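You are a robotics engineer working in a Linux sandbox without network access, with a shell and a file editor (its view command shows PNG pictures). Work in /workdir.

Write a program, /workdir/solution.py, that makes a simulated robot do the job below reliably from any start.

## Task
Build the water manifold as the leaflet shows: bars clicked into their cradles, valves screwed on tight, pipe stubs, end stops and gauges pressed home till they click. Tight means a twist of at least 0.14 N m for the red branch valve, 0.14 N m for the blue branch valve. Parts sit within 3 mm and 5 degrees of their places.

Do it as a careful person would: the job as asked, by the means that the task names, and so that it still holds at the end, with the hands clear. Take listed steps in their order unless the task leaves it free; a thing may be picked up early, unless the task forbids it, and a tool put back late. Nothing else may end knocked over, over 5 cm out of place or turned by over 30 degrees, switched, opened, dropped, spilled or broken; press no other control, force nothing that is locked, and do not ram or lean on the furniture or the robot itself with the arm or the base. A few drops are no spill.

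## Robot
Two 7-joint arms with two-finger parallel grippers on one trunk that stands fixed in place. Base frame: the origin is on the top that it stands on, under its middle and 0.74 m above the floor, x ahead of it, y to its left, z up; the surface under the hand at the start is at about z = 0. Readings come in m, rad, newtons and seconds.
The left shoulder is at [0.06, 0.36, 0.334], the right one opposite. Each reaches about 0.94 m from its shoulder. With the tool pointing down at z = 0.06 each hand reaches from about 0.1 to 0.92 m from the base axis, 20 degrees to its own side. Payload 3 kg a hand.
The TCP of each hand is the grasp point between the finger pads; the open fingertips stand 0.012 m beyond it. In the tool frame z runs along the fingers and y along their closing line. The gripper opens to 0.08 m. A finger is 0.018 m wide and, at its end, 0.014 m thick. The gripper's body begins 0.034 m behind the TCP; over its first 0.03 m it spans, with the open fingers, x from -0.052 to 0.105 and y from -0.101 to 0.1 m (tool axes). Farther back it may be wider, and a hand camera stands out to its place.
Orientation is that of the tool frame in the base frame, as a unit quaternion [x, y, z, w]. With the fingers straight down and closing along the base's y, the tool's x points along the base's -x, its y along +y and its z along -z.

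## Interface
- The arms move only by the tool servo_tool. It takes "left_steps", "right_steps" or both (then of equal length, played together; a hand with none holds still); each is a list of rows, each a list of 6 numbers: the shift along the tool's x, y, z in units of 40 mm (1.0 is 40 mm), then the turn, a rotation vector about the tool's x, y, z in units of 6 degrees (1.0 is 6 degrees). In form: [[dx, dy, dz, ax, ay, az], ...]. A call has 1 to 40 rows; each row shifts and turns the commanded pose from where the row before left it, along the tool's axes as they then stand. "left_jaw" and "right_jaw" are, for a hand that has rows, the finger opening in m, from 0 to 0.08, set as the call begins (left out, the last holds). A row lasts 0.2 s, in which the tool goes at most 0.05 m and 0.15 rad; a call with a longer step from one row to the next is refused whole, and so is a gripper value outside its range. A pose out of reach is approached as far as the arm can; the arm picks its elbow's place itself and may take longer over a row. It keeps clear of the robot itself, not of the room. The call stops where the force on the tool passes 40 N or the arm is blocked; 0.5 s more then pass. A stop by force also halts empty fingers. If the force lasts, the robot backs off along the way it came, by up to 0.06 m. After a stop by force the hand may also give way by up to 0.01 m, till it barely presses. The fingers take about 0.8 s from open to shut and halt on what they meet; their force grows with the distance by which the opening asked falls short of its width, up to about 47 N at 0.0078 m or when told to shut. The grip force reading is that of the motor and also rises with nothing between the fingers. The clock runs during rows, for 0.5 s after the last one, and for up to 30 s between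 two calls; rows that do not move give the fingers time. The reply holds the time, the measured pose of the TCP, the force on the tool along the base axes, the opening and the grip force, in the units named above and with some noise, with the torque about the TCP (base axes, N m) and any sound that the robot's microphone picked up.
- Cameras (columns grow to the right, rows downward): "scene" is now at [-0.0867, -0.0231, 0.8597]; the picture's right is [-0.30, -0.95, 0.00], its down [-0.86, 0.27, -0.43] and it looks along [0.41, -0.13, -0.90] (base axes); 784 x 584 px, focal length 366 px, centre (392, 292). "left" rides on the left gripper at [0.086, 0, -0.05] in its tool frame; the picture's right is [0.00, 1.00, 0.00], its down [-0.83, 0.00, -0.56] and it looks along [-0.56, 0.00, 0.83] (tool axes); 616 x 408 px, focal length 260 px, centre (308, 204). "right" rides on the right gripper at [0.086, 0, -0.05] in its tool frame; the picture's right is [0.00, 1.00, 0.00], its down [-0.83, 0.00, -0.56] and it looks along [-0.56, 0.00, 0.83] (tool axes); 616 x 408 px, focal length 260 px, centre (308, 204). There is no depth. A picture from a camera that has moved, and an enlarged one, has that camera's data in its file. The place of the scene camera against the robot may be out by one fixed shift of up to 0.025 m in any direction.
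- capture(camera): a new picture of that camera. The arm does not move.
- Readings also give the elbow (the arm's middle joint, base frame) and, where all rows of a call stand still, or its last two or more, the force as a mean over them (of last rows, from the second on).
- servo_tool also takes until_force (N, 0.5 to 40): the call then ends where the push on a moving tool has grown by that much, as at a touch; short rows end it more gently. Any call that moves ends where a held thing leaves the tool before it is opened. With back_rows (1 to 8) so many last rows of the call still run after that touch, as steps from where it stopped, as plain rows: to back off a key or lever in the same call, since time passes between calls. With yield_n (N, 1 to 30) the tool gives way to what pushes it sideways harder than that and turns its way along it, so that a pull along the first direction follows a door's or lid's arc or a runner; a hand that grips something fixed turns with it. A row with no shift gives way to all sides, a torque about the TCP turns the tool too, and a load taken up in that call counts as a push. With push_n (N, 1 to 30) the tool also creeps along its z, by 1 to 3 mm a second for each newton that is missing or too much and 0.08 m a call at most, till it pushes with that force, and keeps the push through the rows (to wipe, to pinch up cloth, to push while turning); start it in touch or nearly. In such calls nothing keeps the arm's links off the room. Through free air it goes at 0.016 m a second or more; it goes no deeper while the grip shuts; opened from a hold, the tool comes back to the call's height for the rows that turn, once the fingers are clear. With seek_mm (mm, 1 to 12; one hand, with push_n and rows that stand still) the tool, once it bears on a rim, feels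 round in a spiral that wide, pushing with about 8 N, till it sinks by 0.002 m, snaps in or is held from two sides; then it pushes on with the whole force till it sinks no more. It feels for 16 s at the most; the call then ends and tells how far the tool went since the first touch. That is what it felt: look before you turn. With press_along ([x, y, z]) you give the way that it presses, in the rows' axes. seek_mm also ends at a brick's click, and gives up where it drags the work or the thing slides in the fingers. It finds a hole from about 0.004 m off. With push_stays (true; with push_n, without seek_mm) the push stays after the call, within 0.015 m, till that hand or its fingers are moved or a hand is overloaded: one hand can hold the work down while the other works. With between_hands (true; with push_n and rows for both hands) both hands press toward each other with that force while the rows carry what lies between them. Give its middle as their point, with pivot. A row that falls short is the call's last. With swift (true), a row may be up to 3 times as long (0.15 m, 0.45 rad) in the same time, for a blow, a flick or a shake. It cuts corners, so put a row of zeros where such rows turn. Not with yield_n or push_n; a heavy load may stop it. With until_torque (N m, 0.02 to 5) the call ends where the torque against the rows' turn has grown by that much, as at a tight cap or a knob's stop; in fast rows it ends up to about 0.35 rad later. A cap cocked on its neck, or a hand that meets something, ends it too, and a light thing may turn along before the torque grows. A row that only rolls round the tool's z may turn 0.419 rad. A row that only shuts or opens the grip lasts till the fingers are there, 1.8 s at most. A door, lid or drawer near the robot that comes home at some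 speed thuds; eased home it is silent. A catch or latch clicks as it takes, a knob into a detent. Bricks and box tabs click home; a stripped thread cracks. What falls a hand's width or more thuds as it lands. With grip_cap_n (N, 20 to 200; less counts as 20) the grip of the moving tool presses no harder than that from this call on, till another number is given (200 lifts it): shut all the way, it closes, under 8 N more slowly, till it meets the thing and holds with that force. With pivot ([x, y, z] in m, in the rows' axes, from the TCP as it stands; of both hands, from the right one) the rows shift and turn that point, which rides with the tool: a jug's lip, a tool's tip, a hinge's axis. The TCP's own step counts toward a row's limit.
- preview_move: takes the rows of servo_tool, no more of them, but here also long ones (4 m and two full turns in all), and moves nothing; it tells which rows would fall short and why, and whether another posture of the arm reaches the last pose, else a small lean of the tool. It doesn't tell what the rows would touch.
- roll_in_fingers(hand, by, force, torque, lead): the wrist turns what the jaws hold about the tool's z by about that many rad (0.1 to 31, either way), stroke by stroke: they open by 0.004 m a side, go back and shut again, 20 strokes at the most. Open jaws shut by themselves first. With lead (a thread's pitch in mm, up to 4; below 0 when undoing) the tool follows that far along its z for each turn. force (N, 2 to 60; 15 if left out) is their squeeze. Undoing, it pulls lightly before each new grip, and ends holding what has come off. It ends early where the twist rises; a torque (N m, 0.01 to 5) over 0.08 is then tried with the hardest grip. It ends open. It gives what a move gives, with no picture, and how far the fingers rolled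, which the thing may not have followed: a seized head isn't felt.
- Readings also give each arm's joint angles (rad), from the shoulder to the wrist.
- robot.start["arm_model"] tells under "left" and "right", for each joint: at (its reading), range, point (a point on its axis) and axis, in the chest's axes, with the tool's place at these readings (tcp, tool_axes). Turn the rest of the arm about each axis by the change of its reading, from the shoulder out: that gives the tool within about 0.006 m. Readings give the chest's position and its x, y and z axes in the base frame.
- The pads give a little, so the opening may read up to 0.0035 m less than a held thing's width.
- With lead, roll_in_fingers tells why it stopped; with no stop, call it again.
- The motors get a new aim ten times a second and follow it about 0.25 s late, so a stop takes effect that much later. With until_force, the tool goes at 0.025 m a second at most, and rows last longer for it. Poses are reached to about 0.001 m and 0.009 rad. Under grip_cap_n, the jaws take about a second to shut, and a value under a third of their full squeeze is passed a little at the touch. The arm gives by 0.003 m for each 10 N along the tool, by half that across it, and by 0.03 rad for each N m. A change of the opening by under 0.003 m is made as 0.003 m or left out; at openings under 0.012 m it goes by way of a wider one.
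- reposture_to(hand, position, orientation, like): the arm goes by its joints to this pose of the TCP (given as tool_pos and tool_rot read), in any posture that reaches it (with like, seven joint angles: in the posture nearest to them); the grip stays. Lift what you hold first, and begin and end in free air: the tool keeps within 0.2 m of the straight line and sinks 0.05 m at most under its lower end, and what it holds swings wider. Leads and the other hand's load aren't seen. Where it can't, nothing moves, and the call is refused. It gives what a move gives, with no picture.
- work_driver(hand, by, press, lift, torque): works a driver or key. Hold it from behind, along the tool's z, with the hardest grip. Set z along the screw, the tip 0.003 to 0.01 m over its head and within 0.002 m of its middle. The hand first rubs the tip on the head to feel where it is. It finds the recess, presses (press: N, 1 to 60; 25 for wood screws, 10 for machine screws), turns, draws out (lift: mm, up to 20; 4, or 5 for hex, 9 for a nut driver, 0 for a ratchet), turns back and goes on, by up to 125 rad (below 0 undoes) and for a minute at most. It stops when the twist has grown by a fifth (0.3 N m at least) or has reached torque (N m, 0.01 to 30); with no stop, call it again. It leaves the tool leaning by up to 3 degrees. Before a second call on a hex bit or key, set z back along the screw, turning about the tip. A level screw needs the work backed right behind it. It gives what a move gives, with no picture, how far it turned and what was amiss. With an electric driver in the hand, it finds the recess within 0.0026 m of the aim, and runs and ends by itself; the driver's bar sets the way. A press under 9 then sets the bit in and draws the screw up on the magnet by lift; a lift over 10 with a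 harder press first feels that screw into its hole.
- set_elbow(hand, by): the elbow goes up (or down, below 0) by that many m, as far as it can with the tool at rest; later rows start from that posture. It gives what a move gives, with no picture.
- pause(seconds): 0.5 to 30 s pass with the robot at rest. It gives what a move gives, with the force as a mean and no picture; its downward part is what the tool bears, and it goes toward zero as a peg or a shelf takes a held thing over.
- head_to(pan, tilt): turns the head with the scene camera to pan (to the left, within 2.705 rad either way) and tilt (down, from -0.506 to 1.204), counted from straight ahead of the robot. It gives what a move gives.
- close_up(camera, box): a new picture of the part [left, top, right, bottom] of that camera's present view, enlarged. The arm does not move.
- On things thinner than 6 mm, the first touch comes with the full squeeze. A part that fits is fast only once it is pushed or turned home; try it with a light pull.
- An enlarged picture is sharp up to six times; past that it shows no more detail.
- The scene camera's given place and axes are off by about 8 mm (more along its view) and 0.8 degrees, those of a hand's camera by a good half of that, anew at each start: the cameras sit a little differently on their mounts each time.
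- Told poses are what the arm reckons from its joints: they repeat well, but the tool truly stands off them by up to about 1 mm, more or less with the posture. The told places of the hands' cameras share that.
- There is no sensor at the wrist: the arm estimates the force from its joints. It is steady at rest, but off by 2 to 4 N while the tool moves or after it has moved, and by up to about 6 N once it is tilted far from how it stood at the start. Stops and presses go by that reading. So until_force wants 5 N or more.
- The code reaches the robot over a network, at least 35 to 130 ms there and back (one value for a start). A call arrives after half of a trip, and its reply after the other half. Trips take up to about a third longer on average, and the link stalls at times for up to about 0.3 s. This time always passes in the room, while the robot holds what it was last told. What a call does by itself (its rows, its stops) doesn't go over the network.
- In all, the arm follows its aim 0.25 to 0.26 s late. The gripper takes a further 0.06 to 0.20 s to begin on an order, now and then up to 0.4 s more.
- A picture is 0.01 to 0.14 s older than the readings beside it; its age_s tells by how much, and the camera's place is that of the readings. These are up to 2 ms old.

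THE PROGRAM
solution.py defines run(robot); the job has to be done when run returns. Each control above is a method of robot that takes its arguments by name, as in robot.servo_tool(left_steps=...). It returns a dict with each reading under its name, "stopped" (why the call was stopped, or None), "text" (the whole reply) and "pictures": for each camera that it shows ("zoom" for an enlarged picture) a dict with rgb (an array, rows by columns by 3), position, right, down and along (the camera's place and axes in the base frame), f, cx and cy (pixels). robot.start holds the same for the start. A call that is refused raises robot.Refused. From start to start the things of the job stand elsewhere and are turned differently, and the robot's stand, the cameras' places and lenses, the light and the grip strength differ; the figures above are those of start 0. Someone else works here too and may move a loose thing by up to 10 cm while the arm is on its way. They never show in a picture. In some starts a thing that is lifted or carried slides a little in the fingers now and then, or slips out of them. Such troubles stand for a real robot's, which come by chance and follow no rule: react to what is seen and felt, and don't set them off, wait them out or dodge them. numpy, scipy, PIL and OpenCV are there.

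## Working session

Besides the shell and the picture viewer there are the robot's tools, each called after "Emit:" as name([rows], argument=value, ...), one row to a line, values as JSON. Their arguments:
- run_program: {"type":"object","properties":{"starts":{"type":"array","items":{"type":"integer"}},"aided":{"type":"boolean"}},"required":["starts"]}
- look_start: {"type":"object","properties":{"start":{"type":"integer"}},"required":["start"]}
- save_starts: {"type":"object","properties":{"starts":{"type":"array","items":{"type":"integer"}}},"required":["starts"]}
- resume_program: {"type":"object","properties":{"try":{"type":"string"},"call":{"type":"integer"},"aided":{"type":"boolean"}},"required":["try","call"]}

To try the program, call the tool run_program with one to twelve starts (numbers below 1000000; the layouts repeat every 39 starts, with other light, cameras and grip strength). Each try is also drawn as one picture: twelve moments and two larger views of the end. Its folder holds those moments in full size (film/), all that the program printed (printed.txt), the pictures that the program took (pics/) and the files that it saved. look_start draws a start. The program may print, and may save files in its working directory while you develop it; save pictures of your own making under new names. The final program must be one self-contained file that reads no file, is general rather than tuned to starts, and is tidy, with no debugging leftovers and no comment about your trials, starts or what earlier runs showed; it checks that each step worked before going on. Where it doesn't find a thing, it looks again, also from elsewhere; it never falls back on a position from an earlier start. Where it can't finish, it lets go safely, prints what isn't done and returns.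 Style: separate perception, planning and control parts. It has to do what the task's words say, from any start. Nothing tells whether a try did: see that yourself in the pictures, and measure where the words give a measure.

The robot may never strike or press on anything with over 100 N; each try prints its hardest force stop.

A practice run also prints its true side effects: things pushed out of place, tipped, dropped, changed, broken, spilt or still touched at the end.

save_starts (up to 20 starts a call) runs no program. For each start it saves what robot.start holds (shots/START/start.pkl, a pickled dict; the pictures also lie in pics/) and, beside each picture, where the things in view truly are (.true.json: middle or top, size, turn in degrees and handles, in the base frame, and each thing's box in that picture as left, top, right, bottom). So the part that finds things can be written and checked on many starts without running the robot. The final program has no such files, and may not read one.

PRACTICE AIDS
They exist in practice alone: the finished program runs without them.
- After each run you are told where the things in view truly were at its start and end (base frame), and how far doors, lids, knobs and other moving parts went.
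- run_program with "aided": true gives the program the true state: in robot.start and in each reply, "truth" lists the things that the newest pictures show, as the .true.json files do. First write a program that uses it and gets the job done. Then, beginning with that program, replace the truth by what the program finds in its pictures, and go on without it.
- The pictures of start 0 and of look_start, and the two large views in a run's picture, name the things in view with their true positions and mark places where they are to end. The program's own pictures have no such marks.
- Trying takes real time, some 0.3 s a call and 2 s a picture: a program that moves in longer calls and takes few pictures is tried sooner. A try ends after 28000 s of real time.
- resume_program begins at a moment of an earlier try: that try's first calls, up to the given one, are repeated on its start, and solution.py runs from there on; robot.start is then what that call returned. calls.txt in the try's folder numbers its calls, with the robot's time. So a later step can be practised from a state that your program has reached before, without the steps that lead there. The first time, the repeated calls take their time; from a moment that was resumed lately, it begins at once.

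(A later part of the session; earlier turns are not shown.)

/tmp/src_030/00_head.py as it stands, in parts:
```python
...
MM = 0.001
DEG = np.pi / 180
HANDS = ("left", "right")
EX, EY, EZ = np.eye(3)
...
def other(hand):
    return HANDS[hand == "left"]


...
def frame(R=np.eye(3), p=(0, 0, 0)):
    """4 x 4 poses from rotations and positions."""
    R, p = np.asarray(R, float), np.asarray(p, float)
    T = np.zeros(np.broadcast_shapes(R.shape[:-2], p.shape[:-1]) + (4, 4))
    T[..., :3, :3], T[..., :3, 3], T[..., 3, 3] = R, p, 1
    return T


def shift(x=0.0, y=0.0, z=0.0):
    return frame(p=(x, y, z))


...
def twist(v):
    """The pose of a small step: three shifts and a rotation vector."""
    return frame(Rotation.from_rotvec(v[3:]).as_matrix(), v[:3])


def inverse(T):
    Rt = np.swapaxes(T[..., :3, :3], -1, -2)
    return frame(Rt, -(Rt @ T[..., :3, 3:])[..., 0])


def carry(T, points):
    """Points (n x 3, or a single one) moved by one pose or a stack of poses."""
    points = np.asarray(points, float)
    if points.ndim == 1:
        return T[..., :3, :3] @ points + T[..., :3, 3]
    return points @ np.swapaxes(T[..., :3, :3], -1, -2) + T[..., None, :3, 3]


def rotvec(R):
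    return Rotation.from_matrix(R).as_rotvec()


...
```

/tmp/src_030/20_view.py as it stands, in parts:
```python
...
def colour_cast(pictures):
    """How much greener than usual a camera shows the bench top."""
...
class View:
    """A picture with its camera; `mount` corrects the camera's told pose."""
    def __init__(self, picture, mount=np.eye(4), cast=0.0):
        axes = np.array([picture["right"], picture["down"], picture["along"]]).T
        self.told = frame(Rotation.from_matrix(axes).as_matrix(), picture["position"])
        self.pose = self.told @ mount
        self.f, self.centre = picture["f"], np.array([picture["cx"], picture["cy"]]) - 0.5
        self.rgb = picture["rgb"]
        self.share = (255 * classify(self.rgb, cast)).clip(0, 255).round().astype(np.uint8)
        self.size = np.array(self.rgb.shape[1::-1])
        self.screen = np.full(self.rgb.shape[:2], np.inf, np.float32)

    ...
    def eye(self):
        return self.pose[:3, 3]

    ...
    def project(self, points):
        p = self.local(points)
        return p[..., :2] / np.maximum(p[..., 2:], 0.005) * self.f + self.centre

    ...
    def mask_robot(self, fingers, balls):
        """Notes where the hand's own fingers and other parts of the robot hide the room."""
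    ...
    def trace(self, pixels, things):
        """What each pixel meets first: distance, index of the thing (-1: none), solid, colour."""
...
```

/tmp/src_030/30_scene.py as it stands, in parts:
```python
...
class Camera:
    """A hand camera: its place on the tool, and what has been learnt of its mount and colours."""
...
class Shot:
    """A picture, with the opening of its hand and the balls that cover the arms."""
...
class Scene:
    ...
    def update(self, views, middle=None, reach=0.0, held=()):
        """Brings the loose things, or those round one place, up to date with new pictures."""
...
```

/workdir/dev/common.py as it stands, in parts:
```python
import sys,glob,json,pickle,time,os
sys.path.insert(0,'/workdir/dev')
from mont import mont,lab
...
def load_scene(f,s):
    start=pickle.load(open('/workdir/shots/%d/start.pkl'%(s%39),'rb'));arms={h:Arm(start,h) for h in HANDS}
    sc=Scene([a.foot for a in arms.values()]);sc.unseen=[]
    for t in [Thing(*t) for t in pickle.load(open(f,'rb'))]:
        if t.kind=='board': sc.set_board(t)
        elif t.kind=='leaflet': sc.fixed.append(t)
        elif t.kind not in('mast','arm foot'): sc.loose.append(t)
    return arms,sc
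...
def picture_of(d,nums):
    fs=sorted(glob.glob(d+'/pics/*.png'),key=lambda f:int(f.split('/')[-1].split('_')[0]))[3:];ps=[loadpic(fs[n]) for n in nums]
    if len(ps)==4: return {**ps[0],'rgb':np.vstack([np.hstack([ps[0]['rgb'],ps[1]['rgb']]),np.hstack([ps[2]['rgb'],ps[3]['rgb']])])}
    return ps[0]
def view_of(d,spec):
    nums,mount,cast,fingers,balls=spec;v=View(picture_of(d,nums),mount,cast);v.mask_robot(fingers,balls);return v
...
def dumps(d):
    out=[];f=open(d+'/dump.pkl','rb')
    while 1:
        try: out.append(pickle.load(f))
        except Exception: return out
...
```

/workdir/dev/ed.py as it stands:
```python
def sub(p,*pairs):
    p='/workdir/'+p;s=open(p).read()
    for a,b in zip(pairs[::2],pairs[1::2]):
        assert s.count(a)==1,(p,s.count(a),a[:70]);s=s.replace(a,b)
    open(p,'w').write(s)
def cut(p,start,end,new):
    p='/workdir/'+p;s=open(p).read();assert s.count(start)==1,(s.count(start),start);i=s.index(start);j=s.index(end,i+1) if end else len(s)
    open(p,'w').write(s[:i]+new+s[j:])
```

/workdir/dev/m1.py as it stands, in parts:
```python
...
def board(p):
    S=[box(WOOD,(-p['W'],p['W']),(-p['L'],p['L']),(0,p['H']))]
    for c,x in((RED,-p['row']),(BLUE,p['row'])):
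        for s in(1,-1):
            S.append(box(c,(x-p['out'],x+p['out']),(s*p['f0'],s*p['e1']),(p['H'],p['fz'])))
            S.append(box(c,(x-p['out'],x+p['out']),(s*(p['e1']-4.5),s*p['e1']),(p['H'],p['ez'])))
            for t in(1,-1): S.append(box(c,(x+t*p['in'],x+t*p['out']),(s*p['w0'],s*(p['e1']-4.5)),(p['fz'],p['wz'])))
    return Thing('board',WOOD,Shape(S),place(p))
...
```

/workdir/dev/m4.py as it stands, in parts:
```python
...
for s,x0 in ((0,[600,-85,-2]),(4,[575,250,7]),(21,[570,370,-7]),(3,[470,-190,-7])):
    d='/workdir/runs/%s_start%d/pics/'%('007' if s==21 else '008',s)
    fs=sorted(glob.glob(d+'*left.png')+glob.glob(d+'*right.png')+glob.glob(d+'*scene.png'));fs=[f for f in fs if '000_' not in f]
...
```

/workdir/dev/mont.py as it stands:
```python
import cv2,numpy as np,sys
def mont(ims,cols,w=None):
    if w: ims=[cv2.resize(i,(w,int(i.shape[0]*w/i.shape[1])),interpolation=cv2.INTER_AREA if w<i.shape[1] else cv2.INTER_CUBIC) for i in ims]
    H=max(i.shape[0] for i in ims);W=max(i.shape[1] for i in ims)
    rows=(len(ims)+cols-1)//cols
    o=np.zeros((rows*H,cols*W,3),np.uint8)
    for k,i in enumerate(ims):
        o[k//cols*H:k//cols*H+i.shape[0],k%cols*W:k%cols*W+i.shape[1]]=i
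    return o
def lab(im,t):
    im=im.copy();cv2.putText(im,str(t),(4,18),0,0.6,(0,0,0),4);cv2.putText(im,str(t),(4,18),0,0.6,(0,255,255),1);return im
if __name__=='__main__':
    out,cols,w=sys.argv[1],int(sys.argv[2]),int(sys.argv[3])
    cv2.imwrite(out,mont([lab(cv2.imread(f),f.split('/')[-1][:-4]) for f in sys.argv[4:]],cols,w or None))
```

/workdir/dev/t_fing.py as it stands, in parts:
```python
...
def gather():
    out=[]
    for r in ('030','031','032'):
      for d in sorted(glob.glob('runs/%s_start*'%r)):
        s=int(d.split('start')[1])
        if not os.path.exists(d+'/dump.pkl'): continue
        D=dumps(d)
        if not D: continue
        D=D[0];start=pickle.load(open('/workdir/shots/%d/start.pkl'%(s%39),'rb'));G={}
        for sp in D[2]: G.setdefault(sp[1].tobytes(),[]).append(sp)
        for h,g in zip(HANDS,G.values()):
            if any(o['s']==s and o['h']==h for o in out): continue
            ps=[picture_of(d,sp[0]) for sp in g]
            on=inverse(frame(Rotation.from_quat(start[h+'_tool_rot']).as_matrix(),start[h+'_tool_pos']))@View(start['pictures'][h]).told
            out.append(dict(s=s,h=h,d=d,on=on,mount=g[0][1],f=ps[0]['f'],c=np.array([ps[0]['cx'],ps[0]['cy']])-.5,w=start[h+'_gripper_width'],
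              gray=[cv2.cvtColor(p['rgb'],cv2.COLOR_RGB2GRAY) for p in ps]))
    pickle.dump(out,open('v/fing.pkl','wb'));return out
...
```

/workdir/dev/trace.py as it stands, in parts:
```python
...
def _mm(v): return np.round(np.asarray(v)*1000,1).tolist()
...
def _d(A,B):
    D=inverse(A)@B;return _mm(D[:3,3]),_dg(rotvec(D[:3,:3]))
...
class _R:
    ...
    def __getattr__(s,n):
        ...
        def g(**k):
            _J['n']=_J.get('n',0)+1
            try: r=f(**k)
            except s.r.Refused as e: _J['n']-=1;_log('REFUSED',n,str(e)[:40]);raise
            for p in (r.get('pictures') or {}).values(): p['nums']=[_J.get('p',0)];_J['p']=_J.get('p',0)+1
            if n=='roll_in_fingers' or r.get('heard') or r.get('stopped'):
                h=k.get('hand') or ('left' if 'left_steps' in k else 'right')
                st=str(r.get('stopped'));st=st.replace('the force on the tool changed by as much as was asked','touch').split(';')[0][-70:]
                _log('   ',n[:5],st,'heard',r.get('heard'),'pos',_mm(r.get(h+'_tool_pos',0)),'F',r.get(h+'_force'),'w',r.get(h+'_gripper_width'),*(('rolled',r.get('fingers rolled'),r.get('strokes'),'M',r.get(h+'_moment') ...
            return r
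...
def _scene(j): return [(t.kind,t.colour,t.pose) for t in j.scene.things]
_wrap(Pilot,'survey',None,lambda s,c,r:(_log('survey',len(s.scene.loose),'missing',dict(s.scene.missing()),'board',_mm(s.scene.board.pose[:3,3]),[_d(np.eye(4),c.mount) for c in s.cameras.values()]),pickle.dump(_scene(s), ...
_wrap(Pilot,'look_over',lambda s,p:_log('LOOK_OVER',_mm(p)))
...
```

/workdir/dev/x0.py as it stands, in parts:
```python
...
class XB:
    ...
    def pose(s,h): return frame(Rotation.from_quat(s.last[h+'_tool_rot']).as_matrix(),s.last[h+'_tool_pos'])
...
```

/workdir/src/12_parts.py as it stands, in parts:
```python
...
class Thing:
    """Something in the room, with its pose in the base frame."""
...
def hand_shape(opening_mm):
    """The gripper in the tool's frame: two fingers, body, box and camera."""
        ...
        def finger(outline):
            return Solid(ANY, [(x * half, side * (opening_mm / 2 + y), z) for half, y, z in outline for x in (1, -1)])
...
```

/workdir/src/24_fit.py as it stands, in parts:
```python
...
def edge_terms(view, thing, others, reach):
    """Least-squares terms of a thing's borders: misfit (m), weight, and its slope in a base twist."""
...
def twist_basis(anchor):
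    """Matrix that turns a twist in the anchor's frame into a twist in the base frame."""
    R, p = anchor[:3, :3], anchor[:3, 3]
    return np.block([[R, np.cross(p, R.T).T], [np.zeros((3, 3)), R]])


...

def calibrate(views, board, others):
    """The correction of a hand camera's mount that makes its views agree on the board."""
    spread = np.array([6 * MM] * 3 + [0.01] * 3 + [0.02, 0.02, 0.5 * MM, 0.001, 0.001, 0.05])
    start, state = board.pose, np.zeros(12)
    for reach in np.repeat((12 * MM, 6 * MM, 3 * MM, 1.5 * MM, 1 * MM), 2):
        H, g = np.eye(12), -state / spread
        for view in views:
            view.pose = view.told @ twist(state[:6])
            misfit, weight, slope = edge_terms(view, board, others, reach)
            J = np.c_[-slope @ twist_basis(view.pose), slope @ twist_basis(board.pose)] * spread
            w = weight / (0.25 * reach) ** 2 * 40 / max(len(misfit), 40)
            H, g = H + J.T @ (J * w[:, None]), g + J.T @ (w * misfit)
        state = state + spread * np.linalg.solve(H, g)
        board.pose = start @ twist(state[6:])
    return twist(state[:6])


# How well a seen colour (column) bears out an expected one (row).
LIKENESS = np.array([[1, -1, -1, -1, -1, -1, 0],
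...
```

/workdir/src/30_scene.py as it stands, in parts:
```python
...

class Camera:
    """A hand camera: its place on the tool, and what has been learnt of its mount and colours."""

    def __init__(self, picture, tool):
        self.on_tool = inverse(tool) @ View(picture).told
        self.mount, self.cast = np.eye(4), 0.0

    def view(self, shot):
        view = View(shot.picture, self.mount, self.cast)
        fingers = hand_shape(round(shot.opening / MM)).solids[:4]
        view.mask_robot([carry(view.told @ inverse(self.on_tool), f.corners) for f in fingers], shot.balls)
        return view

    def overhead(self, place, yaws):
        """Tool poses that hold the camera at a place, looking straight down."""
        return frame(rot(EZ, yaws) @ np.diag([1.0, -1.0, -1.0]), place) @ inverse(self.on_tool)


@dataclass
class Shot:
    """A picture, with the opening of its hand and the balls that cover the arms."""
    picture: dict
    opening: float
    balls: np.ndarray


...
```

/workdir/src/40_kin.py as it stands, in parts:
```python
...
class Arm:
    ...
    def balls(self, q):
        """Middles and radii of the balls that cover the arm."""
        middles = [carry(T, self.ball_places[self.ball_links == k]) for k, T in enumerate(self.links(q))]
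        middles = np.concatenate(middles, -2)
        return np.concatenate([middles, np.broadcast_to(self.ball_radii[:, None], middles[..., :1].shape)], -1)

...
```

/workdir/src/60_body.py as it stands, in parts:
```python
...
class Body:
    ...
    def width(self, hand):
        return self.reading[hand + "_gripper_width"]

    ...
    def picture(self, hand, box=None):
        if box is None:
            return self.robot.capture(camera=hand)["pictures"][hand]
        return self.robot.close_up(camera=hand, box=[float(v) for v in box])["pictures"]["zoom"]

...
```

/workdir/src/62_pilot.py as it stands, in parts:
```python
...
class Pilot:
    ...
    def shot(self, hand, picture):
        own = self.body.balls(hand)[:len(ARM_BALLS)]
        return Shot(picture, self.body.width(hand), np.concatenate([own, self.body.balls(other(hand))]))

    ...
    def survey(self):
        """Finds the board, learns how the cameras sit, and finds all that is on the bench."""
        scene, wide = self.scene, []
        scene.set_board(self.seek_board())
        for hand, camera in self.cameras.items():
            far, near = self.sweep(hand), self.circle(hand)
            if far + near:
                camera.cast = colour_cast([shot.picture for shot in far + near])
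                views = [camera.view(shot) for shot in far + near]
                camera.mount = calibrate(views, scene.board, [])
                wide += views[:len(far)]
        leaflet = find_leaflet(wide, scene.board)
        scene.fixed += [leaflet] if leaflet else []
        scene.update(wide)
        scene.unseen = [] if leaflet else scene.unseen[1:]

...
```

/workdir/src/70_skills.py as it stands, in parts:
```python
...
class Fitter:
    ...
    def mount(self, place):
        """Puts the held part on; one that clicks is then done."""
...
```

```bash
cd /workdir && grep -n "mount\b\|\.told\|View(" src/*.py dev/trace.py dev/common.py | grep -v '"mount"' | cut -c1-150; cat src/26_find.py
```

```text
src/20_view.py:52:    """A picture with its camera; `mount` corrects the camera's told pose."""
src/20_view.py:54:    def __init__(self, picture, mount=np.eye(4), cast=0.0):
src/20_view.py:56:        self.told = frame(Rotation.from_matrix(axes).as_matrix(), picture["position"])
src/20_view.py:57:        self.pose = self.told @ mount
src/24_fit.py:127:    """The correction of a hand camera's mount that makes its views agree on the board."""
src/24_fit.py:133:            view.pose = view.told @ twist(state[:6])
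src/30_scene.py:8:    """A hand camera: its place on the tool, and what has been learnt of its mount and colours."""
src/30_scene.py:11:        self.on_tool = inverse(tool) @ View(picture).told
src/30_scene.py:12:        self.mount, self.cast = np.eye(4), 0.0
src/30_scene.py:15:        view = View(shot.picture, self.mount, self.cast)
src/30_scene.py:17:        view.mask_robot([carry(view.told @ inverse(self.on_tool), f.corners) for f in fingers], shot.balls)
src/62_pilot.py:100:                camera.mount = calibrate(views, scene.board, [])
src/70_skills.py:213:    def mount(self, place):
src/80_job.py:30:                fitter.mount(place)
dev/trace.py:43:_wrap(Pilot,'survey',None,lambda s,c,r:(_log('survey',len(s.scene.loose),'missing',dict(s.scene.missing()),'board',_mm(s.scene.board.p
dev/trace.py:50:def _cv(s,c,v,shot): v.spec=(shot.picture.get('nums'),s.mount,s.cast,[carry(v.told@inverse(s.on_tool),f.corners) for f in hand_shape(r
dev/trace.py:53:def _dump(tag,views,things,extra): pickle.dump((tag,_J['n'],[(v.spec[0],v.cam.mount)+v.spec[2:] for v in views],[(t.kind,t.colour,t.po
dev/trace.py:76:    if s.move.way=='mount' and 'home' in _J: _log('  release at home+',_mm(s.body.tool(s.move.hand)[:3,3]-_J['home'][:3,3]),_d(_J['hom
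dev/common.py:34:        c=Camera.__new__(Camera);c.on_tool=D['on_tool'][h];c.mount=np.eye(4);c.cast=0.;cams[h]=c
dev/common.py:64:    nums,mount,cast,fingers,balls=spec;v=View(picture_of(d,nums),mount,cast);v.mask_robot(fingers,balls);return v


# ======================================================================================
# Perception: finding things
# ======================================================================================

class Sheet:
    """A view laid flat on a level just above the bench, for matching stencils of the parts."""
    CELL, LEVEL, PAD = 2 * MM, 0.02, 130

    def __init__(self, view, area, known, see_through=False):
        self.eye, self.origin = view.eye, np.asarray(area[0]) - self.PAD * self.CELL
        x, y = np.meshgrid(*(np.arange(a, b, self.CELL) for a, b in zip(*area)))
        points = np.stack([x, y, np.full_like(x, self.LEVEL)], -1)
        share = view.sample(view.project(points)) * (view.shows(points) & view.steep(points))[..., None]
        self.share = np.pad(share, ((self.PAD, self.PAD), (self.PAD, self.PAD), (0, 0)))
        for thing in known:
            self.blank(thing, see_through and thing.kind != "leaflet")

    def cells(self, points):
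        """Where points appear on the sheet."""
        ray = points - self.eye
        on_level = self.eye + ray * (self.LEVEL - self.eye[2]) / np.minimum(ray[..., 2:], -0.01)
        return (on_level[..., :2] - self.origin) / self.CELL

    def blank(self, thing, own_colours=False):
        """Wipes a thing off the sheet, or only the colours that it may show itself."""
        shown = {WOOD: [], BRASS: [BRASS, WHITE], RED: [RED, BRASS], BLUE: [BLUE, WHITE]} if own_colours else {}
        for solid in thing.shape.solids:
            ring = cv2.convexHull(self.cells(carry(thing.pose, solid.corners)).round().astype(np.int32))
            mask = np.zeros(self.share.shape[:2], np.uint8)
            cv2.fillConvexPoly(mask, ring, 1)
            cv2.polylines(mask, [ring], True, 1, 2)
            self.share[mask > 0] *= ~np.isin(range(7), shown.get(solid.colour, range(7)))

    def stencil(self, shape, pose, colours):
        """Weights for each colour, with a rim that should not show it, and the corner cell."""
        corners = [carry(pose, s.corners) for s in shape.solids]
        cells = [self.cells(c) for c in corners]
        low = np.concatenate(cells).min(0).astype(int) - 4
        size = np.concatenate(cells).max(0).astype(int) + 5 - low
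        label = np.zeros(size[::-1] * 2, np.uint8)
        for k in np.argsort([-np.linalg.norm(c.mean(0) - self.eye) for c in corners]):
            ring = cv2.convexHull((cells[k] - low + 0.25).astype(np.float32) * 2)
            cv2.fillConvexPoly(label, (ring * 16).astype(np.int32), int(shape.colours[k]), shift=4)
        rim = cv2.dilate(label, np.ones((11, 11))).astype(bool) & ~cv2.dilate(label, np.ones((3, 3))).astype(bool)
        weights = np.stack([TELLING[c] * (label == c) - 0.6 / len(colours) * rim for c in colours], -1)
        return cv2.resize(weights.astype(np.float32), size.tolist(), interpolation=cv2.INTER_AREA), low

    def matches(self, kind, colour, rests, low, high):
        """For each way of resting, the best place with the middle between two cells: (gain, thing, rest)."""
        shape = shape_of(kind, colour)
        colours = [c for c in set(shape.colours) if TELLING[c] > 0]
        middle = (low + high) // 2
        place = self.origin + middle * self.CELL
        x0, y0 = np.maximum(low - self.PAD, 0)
        evidence = (self.share[y0:high[1] + self.PAD, x0:high[0] + self.PAD] @ LIKENESS[colours].T).clip(-1, 1)
        found = []
        for rest in rests:
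            best = (0.0, None, rest)
            for yaw in np.arange(0, rest.turns - 1e-6, rest.step):
                pose = shift(*place) @ spin(EZ, yaw) @ rest.pose
                weights, corner = self.stencil(shape, pose, colours)
                x, y = corner + low - middle - (x0, y0)
                width, height = weights.shape[1::-1] + high - low
                window = evidence[max(y, 0):y + height, max(x, 0):x + width]
                if window.shape[:2] == (height, width):
                    _, score, _, at = cv2.minMaxLoc(cv2.matchTemplate(window, weights, cv2.TM_CCORR))
                    gain = score - 0.35 * np.abs(weights).sum()
                    if gain > best[0]:
                        best = (gain, Thing(kind, colour, shift(*(at + low - middle) * self.CELL) @ pose), rest)
            if best[1]:
                found.append(best)
        return found

    def blobs(self, colours):
        """Patches of these colours: first cell, last cell, and the area of each colour (m2)."""
        mask = (self.share[..., colours].sum(-1) > 0.5).astype(np.uint8)
        mask = cv2.morphologyEx(mask, cv2.MORPH_CLOSE, np.ones((3, 3)))
        count, labels, stats, _ = cv2.connectedComponentsWithStats(cv2.morphologyEx(mask, cv2.MORPH_OPEN, np.ones((3, 3))))
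        for k in range(1, count):
            x, y, w, h, cells = stats[k]
            if cells >= 40:
                inside = cv2.dilate((labels[y - 3:y + h + 3, x - 3:x + w + 3] == k).astype(np.uint8), np.ones((7, 7)))
                areas = self.share[y - 3:y + h + 3, x - 3:x + w + 3][inside > 0].sum(0) * self.CELL ** 2
                yield np.array([x, y]), np.array([x + w, y + h]), areas

    def guesses(self, kinds):
        """Explains the sheet's coloured patches by things of these kinds: lists of rivals, the best first."""
        colours = list({c for kind in kinds for c in shape_of(*kind).colours if TELLING[c] > 0})
        found, tried = [], set()
        for _ in range(5):
            for low, high, areas in [b for b in self.blobs(colours) if (*b[0], *b[1]) not in tried]:
                matches = sorted((m for kind, colour in kinds if could_be(kind, colour, areas)
                                  for m in self.matches(kind, colour, rest_poses(kind), low, high)), key=lambda m: -m[0])
                if not matches:
                    tried.add((*low, *high))
                    continue
                rivals = []
                for gain, thing, rest in matches[:4]:
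                    if (high - low).max() * self.CELL > 2 * thing.shape.radius + 0.04:
                        cell = ((thing.middle[:2] - self.origin) / self.CELL).astype(int)
                        closer = self.matches(thing.kind, thing.colour, [rest], cell - 8, cell + 8)
                        thing = closer[0][1] if closer else thing
                    rivals += [thing] * int(gain > 0.55 * matches[0][0])
                found.append(rivals)
                self.blank(rivals[0])
        return found


def could_be(kind, colour, areas):
    """Whether a patch holds enough of the colours that a kind of thing must show (mm2)."""
    needs = {"board": {WOOD: 15000}, "rack": {WOOD: 2000}, "bar": {BRASS: 2000, colour: 300},
             "valve": {BRASS: 250, colour: 50}, "end stop": {BRASS: 200}, "gauge": {}}.get(kind, {colour: 400})
    if kind == "gauge" and areas[WHITE] < 300 * MM ** 2:
        needs = {BRASS: 200}
    return all(areas[c] > a * MM ** 2 for c, a in needs.items())


def overlap(a, b):
    """Whether two things would take up the same room; a stub may stand in a rack."""
    if np.linalg.norm(a.middle - b.middle) > a.shape.radius + b.shape.radius:
        return False
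    if "rack" in (a.kind, b.kind) and (a.racked or b.racked):
        return False
    points = np.r_[a.shape.points, a.shape.cores]
    return b.shape.distance(carry(inverse(b.pose) @ a.pose, points)).min() < -4.5 * MM


def merit(thing, views, others, least):
    """How much of the pictures a thing explains; 0 unless one of them bears it out this well."""
    ratings = [agreement(thing, [view], others) for view in views]
    if max(score * (shown > 0.3) for score, _, shown in ratings) < least:
        return 0.0
    if min(score * (shown > 0.7) for score, _, shown in ratings) < -0.5:
        return 0.0
    odd = thing.axis[2] < -0.5 or (thing.kind in ROUND and thing.axis[2] < 0.9)
    return (0.8 if odd else 1.0) * sum((score - 0.2) * size for score, size, _ in ratings)


def choose(rated, known):
    """The best of some rated things that have room beside each other and the known ones."""
    found = []
    for gain, thing in sorted(rated, key=lambda r: -r[0]):
        if gain > 0 and not any(overlap(thing, o) for o in known + found):
            found.append(thing)
    return found


def discover(views, kinds, known, area, former=()):
    """The things of some kinds (with their colours) beside the known ones; former ones may stay."""
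    rated = []
    for thing in former:
        fit_on_bench(thing, views, known + list(former))
        rated.append((1.08 * merit(thing, views, known + list(former), 0.25), thing))
    for view in views:
        guesses = Sheet(view, area, known).guesses(kinds)
        for thing in itertools.chain(*guesses):
            others = known + [rivals[0] for rivals in guesses if not overlap(rivals[0], thing)]
            support = fit_on_bench(thing, [view], others)
            if support > (0.5 if thing.kind == "gauge" else 0.25) and within(thing.middle, area, 0.01):
                rated.append((merit(thing, views, others, 0.55), thing))
    return choose(rated, known)


def find_board(view, known):
    """The board in a view, told from other wood by its cradles; None if it isn't there."""
    for board in discover([view], [("board", WOOD)], known, ((0.05, -0.6), (0.6, 0.6))):
        score, _, shown = agreement(Thing("board", WOOD, board.pose, Shape(board.shape.solids[1:])), [view], known)
        if score > 0.5 and shown > 0.45:
            return board
    return None


def find_stray(kind, colour, views, known, area):
    """A part that has fallen onto other things, and may lie at any height and slope; None if there is none."""
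    def fitness(thing):
        score, size, _ = agreement(thing, views, known)
        return (score - 0.2) * size
    starts, rated = [], []
    for view in views:
        for guess in itertools.chain(*Sheet(view, area, known, see_through=True).guesses([(kind, colour)])):
            ray = (view.eye - guess.middle) / (view.eye - guess.middle)[2]
            raised_guesses = [Thing(kind, colour, shift(*height * ray) @ guess.pose) for height in np.arange(0, 0.1, 0.012)]
            starts.append(max(((fitness(t), t) for t in raised_guesses), key=lambda r: r[0]))
    for _, start in sorted(starts, key=lambda r: -r[0])[:6]:
        across = unit(np.cross(start.pose[:3, 0] if kind == "bar" else start.axis, EZ) + 1e-6 * EX)
        for slope in np.array([0, 1, -1]) * (10 if kind == "bar" else 35) * DEG:
            thing = Thing(kind, colour, spin(across, slope, start.middle) @ start.pose)
            support = fit_freely(thing, views, known)
            if support > 0.3 and thing.points[:, 2].min() > -4 * MM:
                rated.append((support * merit(thing, views, known, 0.5), thing))
    return next(iter(choose(rated, known)), None)


def at_rest(kind, pose, floor):
    """The pose in which a thing comes to rest on a level floor, let go just above it."""
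    def tilt(rest):
        up = rest.pose[2, :3]
        return np.arccos(np.clip(up @ pose[2, :3], -1, 1)) if kind not in ROUND else abs(np.arccos(up[2]) - np.arccos(pose[2, 2].clip(-1, 1)))
    shape, rest = shape_of(kind, RED), min(rest_poses(kind), key=tilt)
    middle = carry(pose, shape.middle)
    along = np.argmin(np.abs(rest.pose[2, :3])) if abs(rest.pose[2, 2]) > 0.9 else 2
    yaw = heading(pose[:3, along]) - heading(rest.pose[:3, along])
    return shift(*middle[:2], floor) @ spin(EZ, yaw) @ rest.pose


def stubs_in(rack, views, known, former):
    """The stubs that stand in a rack's holes, besides the known ones."""
    rated = []
    for x, kind, colour in itertools.product(RACK_HOLES, LENGTHS, ROWS):
        stub = Thing(kind, colour, rack.pose @ shift(x, 0, RACK_FLOOR))
        same = next((f for f in former if (f.kind, f.colour) == (kind, colour) and overlap(f, stub)), None)
        others = known + [f for f in former if not overlap(f, stub)]
        if same:
            same.pose = stub.pose
        rated.append((1.1 * merit(same, views, others, 0.25), same) if same else (merit(stub, views, others, 0.5), stub))
    return choose(rated, known)


def find_leaflet(views, board):
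    """The leaflet behind the board: the pose in which its card's rim parts pale from coloured."""
    corners = shape_of("leaflet", WHITE).solids[0].corners[[0, 2, 3, 1]]
    share = np.linspace(0.02, 0.98, 16)[:, None, None]
    rim = corners + share * (np.roll(corners, -1, 0) - corners)
    inward = unit(np.roll(corners, -2, 0) - np.roll(corners, -1, 0))
    best = np.array([board.pose[0, 3] + 0.24, board.pose[1, 3], 0.0])
    for step, counts in ((0.016, (9, 13, 8)), (0.006, (3, 3, 3)), (0.003, (3, 3, 3))):
        tries = best + step * np.array(list(itertools.product(*(range(-n, n + 1) for n in counts)))) * (1, 1, 3)
        poses = frame(rot(EZ, tries[:, 2]), tries * (1, 1, 0))
        inner, outer = (carry(poses, (rim + side * step * inward).reshape(-1, 3)) for side in (1, -1))
        score = np.zeros(len(tries))
        for view in views:
            pale = [view.sample(view.project(p)) @ np.array([0, 0, 0, 0, 0, 1, 0.7]) for p in (inner, outer)]
            score += ((pale[0] - pale[1]) * (view.shows(inner) & view.shows(outer))).sum(1)
        best = tries[score.argmax()]
    return Thing("leaflet", WHITE, poses[score.argmax()]) if score.max() > 8 else None
```

```bash
cd /workdir && cat > dev/t_fing2.py <<'E'
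from t_cal import *
from scipy.optimize import minimize
from scipy.ndimage import map_coordinates
G=pickle.load(open('v/fing.pkl','rb'))
def borders(g):
    y0,y1,zt,zb,yb=g   # seam y at rear, at front; top z; bottom z; rear seam y at far side
    return [((8.75,y0,-4.5),(8.75,y1,9),(0,-1,0)),((8.75,1.5,zt),(8.75,8.5,zt),(0,0,-1)),((8.75,10.5,zt),(8.75,13,zt),(0,0,1)),((-8.75,1.5,zb),(-8.75,7.5,zb),(0,0,1))]
def pts(g,w=.08):
    P,N=[],[]
    for k,(a,b,n) in enumerate(borders(g)):
        for sd in (1,-1):
            p=np.linspace(a,b,(16,6,3,6)[k])*MM;p[:,1]=sd*(p[:,1]+w/2);P.append(p);N.append(np.tile(np.array(n)*(1,sd,1),(len(p),1)))
    return np.concatenate(P),np.concatenate(N)
def score(c,P,N,T,ts,d):
    out=0
    for sg in (1,-1):
        p=(carry(inverse(T),P-sg*d*N)[None]-ts[:,None]);u=p[...,:2]/p[...,2:]*c['f']+c['c']
        out=out+sg*map_coordinates(c['im'],[u[...,1],u[...,0]],order=1)
    return out.mean(1)
def search(c,g,T):
    P,N=pts(g);best=np.zeros(3)
    for step,n in ((1*MM,(12,12,18)),(.3*MM,(4,4,6)),(.08*MM,(4,4,6))):
        ts=best+step*np.array(list(itertools.product(*(range(-k,k+1) for k in n))));s=score(c,P,N,T,ts,max(step,.25*MM));best=ts[s.argmax()]
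    return best,s.max()
if __name__=='__main__':
    for c in G:
        c['im']=np.sqrt(cv2.GaussianBlur(np.mean(c['gray'],0).astype('f4'),(0,0),.8));c['T']=c['on']@c['mount']
    g=np.array([9.5,9.7,10.6,-6,0])
    for it in range(3):
        for c in G: t,c['sc']=search(c,g,c['T']);c['t']=t
        def f(x):
            P,N=pts([g[0]+x[0],g[1]-x[0],g[2]+x[1],g[3]-x[1],0]);return -np.mean([score(c,P,N,c['T'],c['t'][None],.3*MM)[0] for c in G])
        x=minimize(f,[0,0],method='Nelder-Mead',options=dict(initial_simplex=[[0,0],[.2,0],[0,.2]])).x;g=g+[x[0],-x[0],x[1],-x[1],0];print(g,f(x*0))
    for c in G: print(c['s'],c['h'],c['t']*1e3,round(c['sc'],2),(c['T']@shift(*c['t']))[:3,3]*1e3)
    print(np.mean([c['t'] for c in G],0)*1e3,np.std([c['t'] for c in G],0)*1e3)
E
timeout 550 python3 dev/t_fing2.py
```

```text
[ 9.646  9.554 10.585 -5.985  0.   ] -3.4387932
[ 9.648  9.552 10.568 -5.968  0.   ] -3.4405797
[ 9.648  9.552 10.539 -5.939  0.   ] -3.4508057
0 left [ 0.62 -0.86 -1.98] 2.91 [ 88.121  -3.382 -47.885]
0 right [-0.38  1.   -0.04] 3.19 [ 86.142  -1.002 -47.635]
1 left [-0.48 -1.6  -0.4 ] 3.46 [ 87.551   0.54  -55.961]
1 right [1.14 0.6  0.7 ] 2.92 [ 77.965   2.056 -45.811]
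12 left [1.78 0.9  1.  ] 3.42 [ 80.184  -3.257 -49.926]
12 right [-0.22 -0.7  -0.6 ] 3.18 [ 85.72   -2.805 -51.468]
13 left [-1.7   0.68 -2.  ] 2.79 [ 92.058  -1.936 -60.151]
13 right [ 1.38  0.86 -4.08] 2.84 [ 90.308  -1.599 -59.812]
16 left [-1.08 -1.86 -0.82] 3.21 [ 88.088  -2.681 -49.988]
16 right [-4.22  3.22  6.28] 3.03 [ 82.19   -3.046 -49.768]
19 left [ 1.38 -0.78  0.18] 3.49 [ 93.325   2.161 -53.389]
19 right [-0.52 -0.48 -0.14] 3.26 [ 88.128  -2.745 -54.671]
2 left [0.38 0.22 1.52] 2.86 [ 84.022  -1.985 -49.109]
2 right [ 0.14 -0.62 -0.16] 3.61 [ 83.496  -4.495 -45.668]
26 left [-0.22  0.08  0.72] 3.38 [ 91.069  -3.089 -56.525]
26 right [ 3.16  1.   -0.14] 3.28 [ 80.837  -4.018 -49.326]
3 left [ 0.62 -0.4  -1.6 ] 3.35 [ 88.874   0.544 -54.292]
3 right [-0.52  1.3  -0.3 ] 2.93 [ 85.438   1.84  -47.701]
31 left [ 6.52 -0.4  -5.22] 3.31 [ 90.52    5.2   -54.978]
31 right [ 0.3  -4.38  7.84] 2.71 [ 85.427  -1.007 -42.973]
6 left [ 1.22 -0.62 -1.  ] 3.28 [ 91.239   2.767 -55.863]
6 right [-1.3   0.82 -0.38] 3.45 [ 82.463  -3.815 -47.745]
9 left [ 0.52  1.08 -0.74] 3.03 [ 93.548   5.263 -54.229]
9 right [ 1.4   0.38 -1.16] 3.2 [ 79.232   1.875 -50.132]
10 left [ 1.7  -0.62 -0.76] 3.25 [ 84.429   3.03  -56.511]
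10 right [-0.78  1.52  0.22] 2.6 [ 94.407  -2.399 -51.721]
21 left [ 0.54 -2.4  -2.52] 2.79 [ 89.146   3.476 -49.108]
21 right [-0.38 -0.44  2.14] 3.21 [ 94.32   -0.651 -52.692]
4 left [-1.92 -1.3   0.6 ] 3.27 [ 90.711   2.632 -46.113]
4 right [ 0.22 -0.54 -0.78] 3.29 [ 89.525  -2.127 -57.733]
5 left [ 1.92  0.   -0.12] 3.25 [ 86.709  -3.954 -52.815]
5 right [-1.22 -0.18 -1.3 ] 3.31 [ 83.398   0.018 -50.511]
7 left [-0.56 -1.52 -0.16] 3.13 [ 91.06    1.99  -52.676]
7 right [-1.08  0.38  0.04] 2.73 [ 91.584   2.583 -56.039]
[ 0.246 -0.166 -0.152] [1.735 1.317 2.285]
```

```bash
cd /workdir && rm -rf /tmp/src_032 && cp -r src /tmp/src_032 && cat > /tmp/e.py <<'E'
import sys;sys.path.insert(0,'/workdir/dev')
from ed import *
cut('src/20_view.py','    """A picture with its camera; `mount`','        self.f, self.centre','''    """A picture, with the pose of its camera."""

    def __init__(self, picture, pose, cast=0.0):
        self.pose = pose
''')
cut('src/24_fit.py','def calibrate(views','# How well a seen colour','''# Borders of light and dark at a finger's pad (mm, y from its face): two ends, a count, and the way to the dark side.
PAD_BORDERS = [((8.75, 9.65, -4.5), (8.75, 9.55, 9), 16, -EY), ((8.75, 1.5, 10.55), (8.75, 8.5, 10.55), 6, -EZ),
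               ((8.75, 10.5, 10.55), (8.75, 13, 10.55), 3, EZ), ((-8.75, 1.5, -5.95), (-8.75, 7.5, -5.95), 6, EZ)]


def fit_to_fingers(pictures, opening, on_tool):
    """Shifts a hand camera's pose on the tool till the fingers' pads lie where its pictures show them."""
    grey = np.mean([picture["rgb"].mean(-1) for picture in pictures], axis=0, dtype=np.float32)
    level, view = np.sqrt(cv2.GaussianBlur(grey, (0, 0), 0.8)), View(pictures[0], on_tool)
    borders = [(side * (point * MM + opening / 2 * EY), side * dark) for a, b, count, dark in PAD_BORDERS
               for point in np.linspace(a, b, count) for side in np.array([(1, 1, 1), (1, -1, 1)])]
    points, darker = np.swapaxes(borders, 0, 1)
    best = np.zeros(3)
    for step, count in ((1 * MM, 15), (0.3 * MM, 5), (0.08 * MM, 5)):
        tries = best + step * np.array(list(itertools.product(range(-count, count + 1), repeat=3)))
        light, dark = (cv2.remap(level, view.project(points + side * max(step, 0.25 * MM) * darker - tries[:, None])
                                 .astype(np.float32), None, cv2.INTER_LINEAR) for side in (-1, 1))
        best = tries[(light - dark).sum(1).argmax()]
    return shift(*best) @ on_tool


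def fit_to_board(views, board, on_tool):
    """Turns a hand camera's pose about the TCP till its views agree on the board, which is fitted too."""
    spread = np.array([0.01] * 3 + [0.02, 0.02, 0.5 * MM, 0.001, 0.001, 0.05])
    tools, start, state = [view.pose @ inverse(on_tool) for view in views], board.pose, np.zeros(9)
    for reach in np.repeat((12 * MM, 6 * MM, 3 * MM, 1.5 * MM, 1 * MM), 2):
        H, g = np.eye(9), -state / spread
        for view, tool in zip(views, tools):
            view.pose = tool @ twist(np.r_[0, 0, 0, state[:3]]) @ on_tool
            misfit, weight, slope = edge_terms(view, board, [], reach)
            J = np.c_[-slope @ twist_basis(tool)[:, 3:], slope @ twist_basis(board.pose)] * spread
            w = weight / (0.25 * reach) ** 2 * 40 / max(len(misfit), 40)
            H, g = H + J.T @ (J * w[:, None]), g + J.T @ (w * misfit)
        state = state + spread * np.linalg.solve(H, g)
        board.pose = start @ twist(state[3:])
    return twist(np.r_[0, 0, 0, state[:3]]) @ on_tool


''')
cut('src/30_scene.py','class Camera:','    def overhead','''class Camera:
    """A hand camera, with what has been learnt of its pose on the tool and of its colours."""

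    def __init__(self, picture, tool):
        axes = Rotation.from_matrix(np.transpose([picture["right"], picture["down"], picture["along"]]))
        self.on_tool, self.cast = inverse(tool) @ frame(axes.as_matrix(), picture["position"]), 0.0

    def view(self, shot):
        view = View(shot.picture, shot.tool @ self.on_tool, self.cast)
        fingers = hand_shape(round(shot.opening / MM)).solids[:4]
        view.mask_robot([carry(shot.tool, finger.corners) for finger in fingers], shot.balls)
        return view

    def calibrate(self, far, near, board):
        """Learns from fine shots of the bench and near shots of the board; gives the views of the former."""
        self.cast = colour_cast([shot.picture for shot in far + near])
        self.on_tool = fit_to_fingers([shot.picture for shot in far], np.mean([shot.opening for shot in far]), self.on_tool)
        views = [self.view(shot) for shot in far + near]
        self.on_tool = fit_to_board(views, board, self.on_tool)
        return views[:len(far)]

''')
sub('src/30_scene.py','''    """A picture, with the opening of its hand and the balls that cover the arms."""
    picture: dict
''','''    """A picture, with the pose and the opening of its hand, and the balls that cover the arms."""
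    picture: dict
    tool: np.ndarray
''')
sub('src/62_pilot.py','return Shot(picture, self.body.width(hand), np.concatenate([own, self.body.balls(other(hand))]))','return Shot(picture, self.body.tool(hand), self.body.width(hand), np.r_[own, self.body.balls(other(hand))])')
cut('src/62_pilot.py','            if far + near:','        leaflet = find_leaflet','''            wide += camera.calibrate(far, near, scene.board) if far else []
''')
sub('dev/trace.py',"v.spec=(shot.picture.get('nums'),s.mount,s.cast,[carry(v.told@inverse(s.on_tool),f.corners) for f","v.spec=(shot.picture.get('nums'),None,s.cast,[carry(shot.tool,f.corners) for f",
 "(v.spec[0],v.cam.mount)","(v.spec[0],v.pose)","[_d(np.eye(4),c.mount) for c in s.cameras.values()]","[_mm(c.on_tool[:3,3]) for c in s.cameras.values()]")
sub('dev/common.py',"nums,mount,cast,fingers,balls=spec;v=View(picture_of(d,nums),mount,cast)","nums,mount,cast,fingers,balls=spec;p=picture_of(d,nums);v=View(p,told(p)@mount if mount[2,2]>.9 else mount,cast)",
"def view_of","def told(p): return frame(Rotation.from_matrix(np.transpose([p['right'],p['down'],p['along']])).as_matrix(),p['position'])\ndef calls(d):\n    out=[];f=open(d+'/calls.pkl','rb')\n    while 1:\n        try: out.append(pickle.load(f))\n        except Exception: return out\ndef view_of")
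E
python3 /tmp/e.py; cat > dev/t_cal.py <<'E'
from common import *
def shots_of(d):
    """all pictures of a traced run: (n, hand, first picture number, tool, opening)"""
    fs=sorted(glob.glob(d+'/pics/*.png'),key=lambda f:int(f.split('/')[-1].split('_')[0]))[3:]
    L=[(int(l.split()[0]),l.split()[3]) for l in open(d+'/calls.txt') if l.split()[3] in('capture','close_up')]
    C=calls(d);out=[];rd={};j=0
    for k,(n,kind) in enumerate(L):
        while j<len(C) and C[j][0]<n: rd.update(C[j][3]);j+=1
        pos=np.array(json.load(open(fs[k][:-4]+'.json'))['position'])
        T={h:frame(Rotation.from_quat(rd[h+'_tool_rot']).as_matrix(),rd[h+'_tool_pos']) for h in HANDS if h+'_tool_pos' in rd}
        h=min(T,key=lambda h:np.linalg.norm(T[h][:3,3]-pos));out.append((n,h,k,kind,T[h],rd[h+'_gripper_width']))
    return out
def calibrated(d,s):
    n=int([l for l in open(d+'/log.txt') if 'survey' in l][0].split('#')[1].split()[0]);S=shots_of(d);D=dumps(d)[0]
    start=pickle.load(open('/workdir/shots/%d/start.pkl'%(s%39),'rb'));board=[Thing(*t) for t in D[3] if t[0]=='board'][0];cams={};views=[]
    for h in HANDS:
        cam=cams[h]=Camera(start['pictures'][h],frame(Rotation.from_quat(start[h+'_tool_rot']).as_matrix(),start[h+'_tool_pos']))
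        far=[Shot(picture_of(d,sp[0]),S[sp[0][0]][4],S[sp[0][0]][5],sp[4]) for sp in D[2] if S[sp[0][0]][1]==h]
        near=[Shot(picture_of(d,[x[2]]),x[4],x[5],np.zeros((0,4))) for x in S if x[0]<=n and x[1]==h and x[3]=='capture']
        t=time.time();views+=cam.calibrate(far,near,board);vs=[cam.view(x) for x in far+near]
        res=[edge_terms(v,board,[],2*MM) for v in vs]
        print(s,h,cam.on_tool[:3,3]*1e3,'board',board.pose[:3,3]*1e3,(rotvec(board.pose[:3,:3])/DEG).round(2),'rms',[round(float(np.sqrt((w*m**2).sum()/(w.sum()+1e-9))*1e3),2) for m,w,_ in res],'%.1fs'%(time.time()-t))
    return cams,board,S,views
if __name__=='__main__':
    for s in map(int,sys.argv[2:]): calibrated('runs/%s_start%d'%(sys.argv[1],s),s)
E
timeout 570 python3 dev/t_cal.py 032 13 1 10 0 4 21 7 2 3 5
```

```text
13 left [ 91.943  -2.203 -60.096] board [ 315.37  -250.228    0.67 ] [ 0.07 -0.11 -0.06] rms [0.35, 0.45, 0.44, 0.48, 0.49, 0.38, 0.39, 0.41] 1.6s
13 right [ 90.299  -1.91  -59.764] board [ 314.826 -250.508    2.634] [ 0.13 -0.21  0.29] rms [0.54, 0.35, 0.65, 0.44, 0.55, 0.54, 0.35, 0.5, 0.48] 1.7s
1 left [ 87.556   0.519 -57.43 ] board [ 315.595 -250.196    0.706] [ 0.03 -0.09 -0.01] rms [0.38, 0.31, 0.43, 0.36, 0.38, 0.3, 0.31, 0.36] 1.7s
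1 right [ 77.859   2.253 -45.252] board [ 313.922 -249.99     0.34 ] [-0.18 -0.01 -0.07] rms [0.37, 0.44, 0.28, 0.29, 0.51, 0.34, 0.3, 0.3, 0.37] 2.1s
10 left [ 84.612   2.989 -56.175] board [ 314.493 -250.031   -0.369] [-0.05 -0.03  0.02] rms [0.3, 0.35, 0.42, 0.29, 0.64, 0.32, 0.34, 0.33] 1.7s
10 right [ 94.217  -2.377 -51.89 ] board [ 314.922 -248.965   -0.168] [-0.19 -0.03  0.02] rms [0.4, 0.58, 0.31, 0.32, 0.51, 0.35] 1.7s
0 left [ 88.231  -3.388 -47.718] board [ 315.31  -149.806    0.189] [0.02 0.01 0.07] rms [0.38, 0.46, 0.4, 0.42, 0.44, 0.39, 0.4, 0.6] 1.6s
0 right [ 86.211  -1.096 -47.757] board [ 314.778 -148.802    0.169] [0.03 0.1  0.17] rms [0.36, 0.48, 0.48, 0.32, 0.49, 0.46, 0.3, 0.3, 0.56] 2.1s
4 left [ 90.929   2.03  -46.052] board [315.123 248.653  -1.441] [-0.01  0.09 -0.09] rms [0.41, 0.4, 0.45, 0.41, 0.51] 1.7s
4 right [ 89.711  -1.921 -57.243] board [315.713 250.207  -0.871] [-0.04  0.09 -0.07] rms [0.43, 0.34, 0.41, 0.41, 0.38, 0.36, 0.33, 0.39] 1.9s
21 left [ 89.417   3.609 -48.555] board [315.586 249.954   1.928] [-0.17 -0.09  0.05] rms [0.28, 0.35, 0.36, 0.47, 0.45] 1.8s
21 right [ 94.498  -0.45  -53.054] board [315.265 249.597  -0.118] [-0.16 -0.05 -0.04] rms [0.41, 0.38, 0.55, 0.37, 0.4, 0.36, 0.4, 0.35] 1.6s
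7 left [ 91.073   1.655 -52.543] board [ 315.555 -249.928   -1.309] [ 0.12 -0.09  0.13] rms [0.39, 0.48, 0.39, 0.41, 0.37, 0.39, 0.35, 0.36] 1.4s
7 right [ 91.445   2.584 -56.675] board [ 315.156 -247.572    0.59 ] [ 0.19 -0.01  0.06] rms [0.36, 0.53, 0.32, 0.4, 0.43, 0.3, 0.58, 0.33, 0.41] 1.7s
2 left [ 84.148  -1.906 -48.894] board [ 315.508 -100.135   -1.13 ] [ 0.13 -0.14  0.08] rms [0.42, 0.47, 0.51, 0.38, 0.0, 0.41, 0.39, 0.36, 0.39] 1.6s
2 right [ 83.676  -4.915 -44.918] board [315.127 -99.909  -0.679] [-0.08 -0.11  0.02] rms [0.4, 0.45, 0.46, 0.38, 0.43, 0.43, 0.42, 0.39, 0.42] 1.9s
3 left [ 88.813   0.629 -54.232] board [ 315.05  -250.068    0.288] [ 0.02 -0.15 -0.01] rms [0.51, 0.34, 0.43, 0.33, 0.4, 0.32, 0.34, 0.37] 1.5s
3 right [ 85.396   1.886 -46.366] board [ 315.867 -249.118   -0.662] [-0.06 -0.16 -0.09] rms [0.37, 0.36, 0.51, 0.34, 0.54, 0.38, 0.39, 0.36] 1.7s
5 left [ 86.977  -3.7   -52.676] board [ 315.213 -150.189   -0.374] [0.09 0.03 0.06] rms [0.36, 0.47, 0.5, 0.39, 0.46, 0.36, 0.34, 0.43] 1.4s
5 right [ 83.382   0.082 -50.61 ] board [ 314.972 -149.672    0.146] [-0.08  0.06  0.05] rms [0.4, 0.41, 0.48, 0.37, 0.5, 0.35, 0.32, 0.35, 0.39] 1.9s
```

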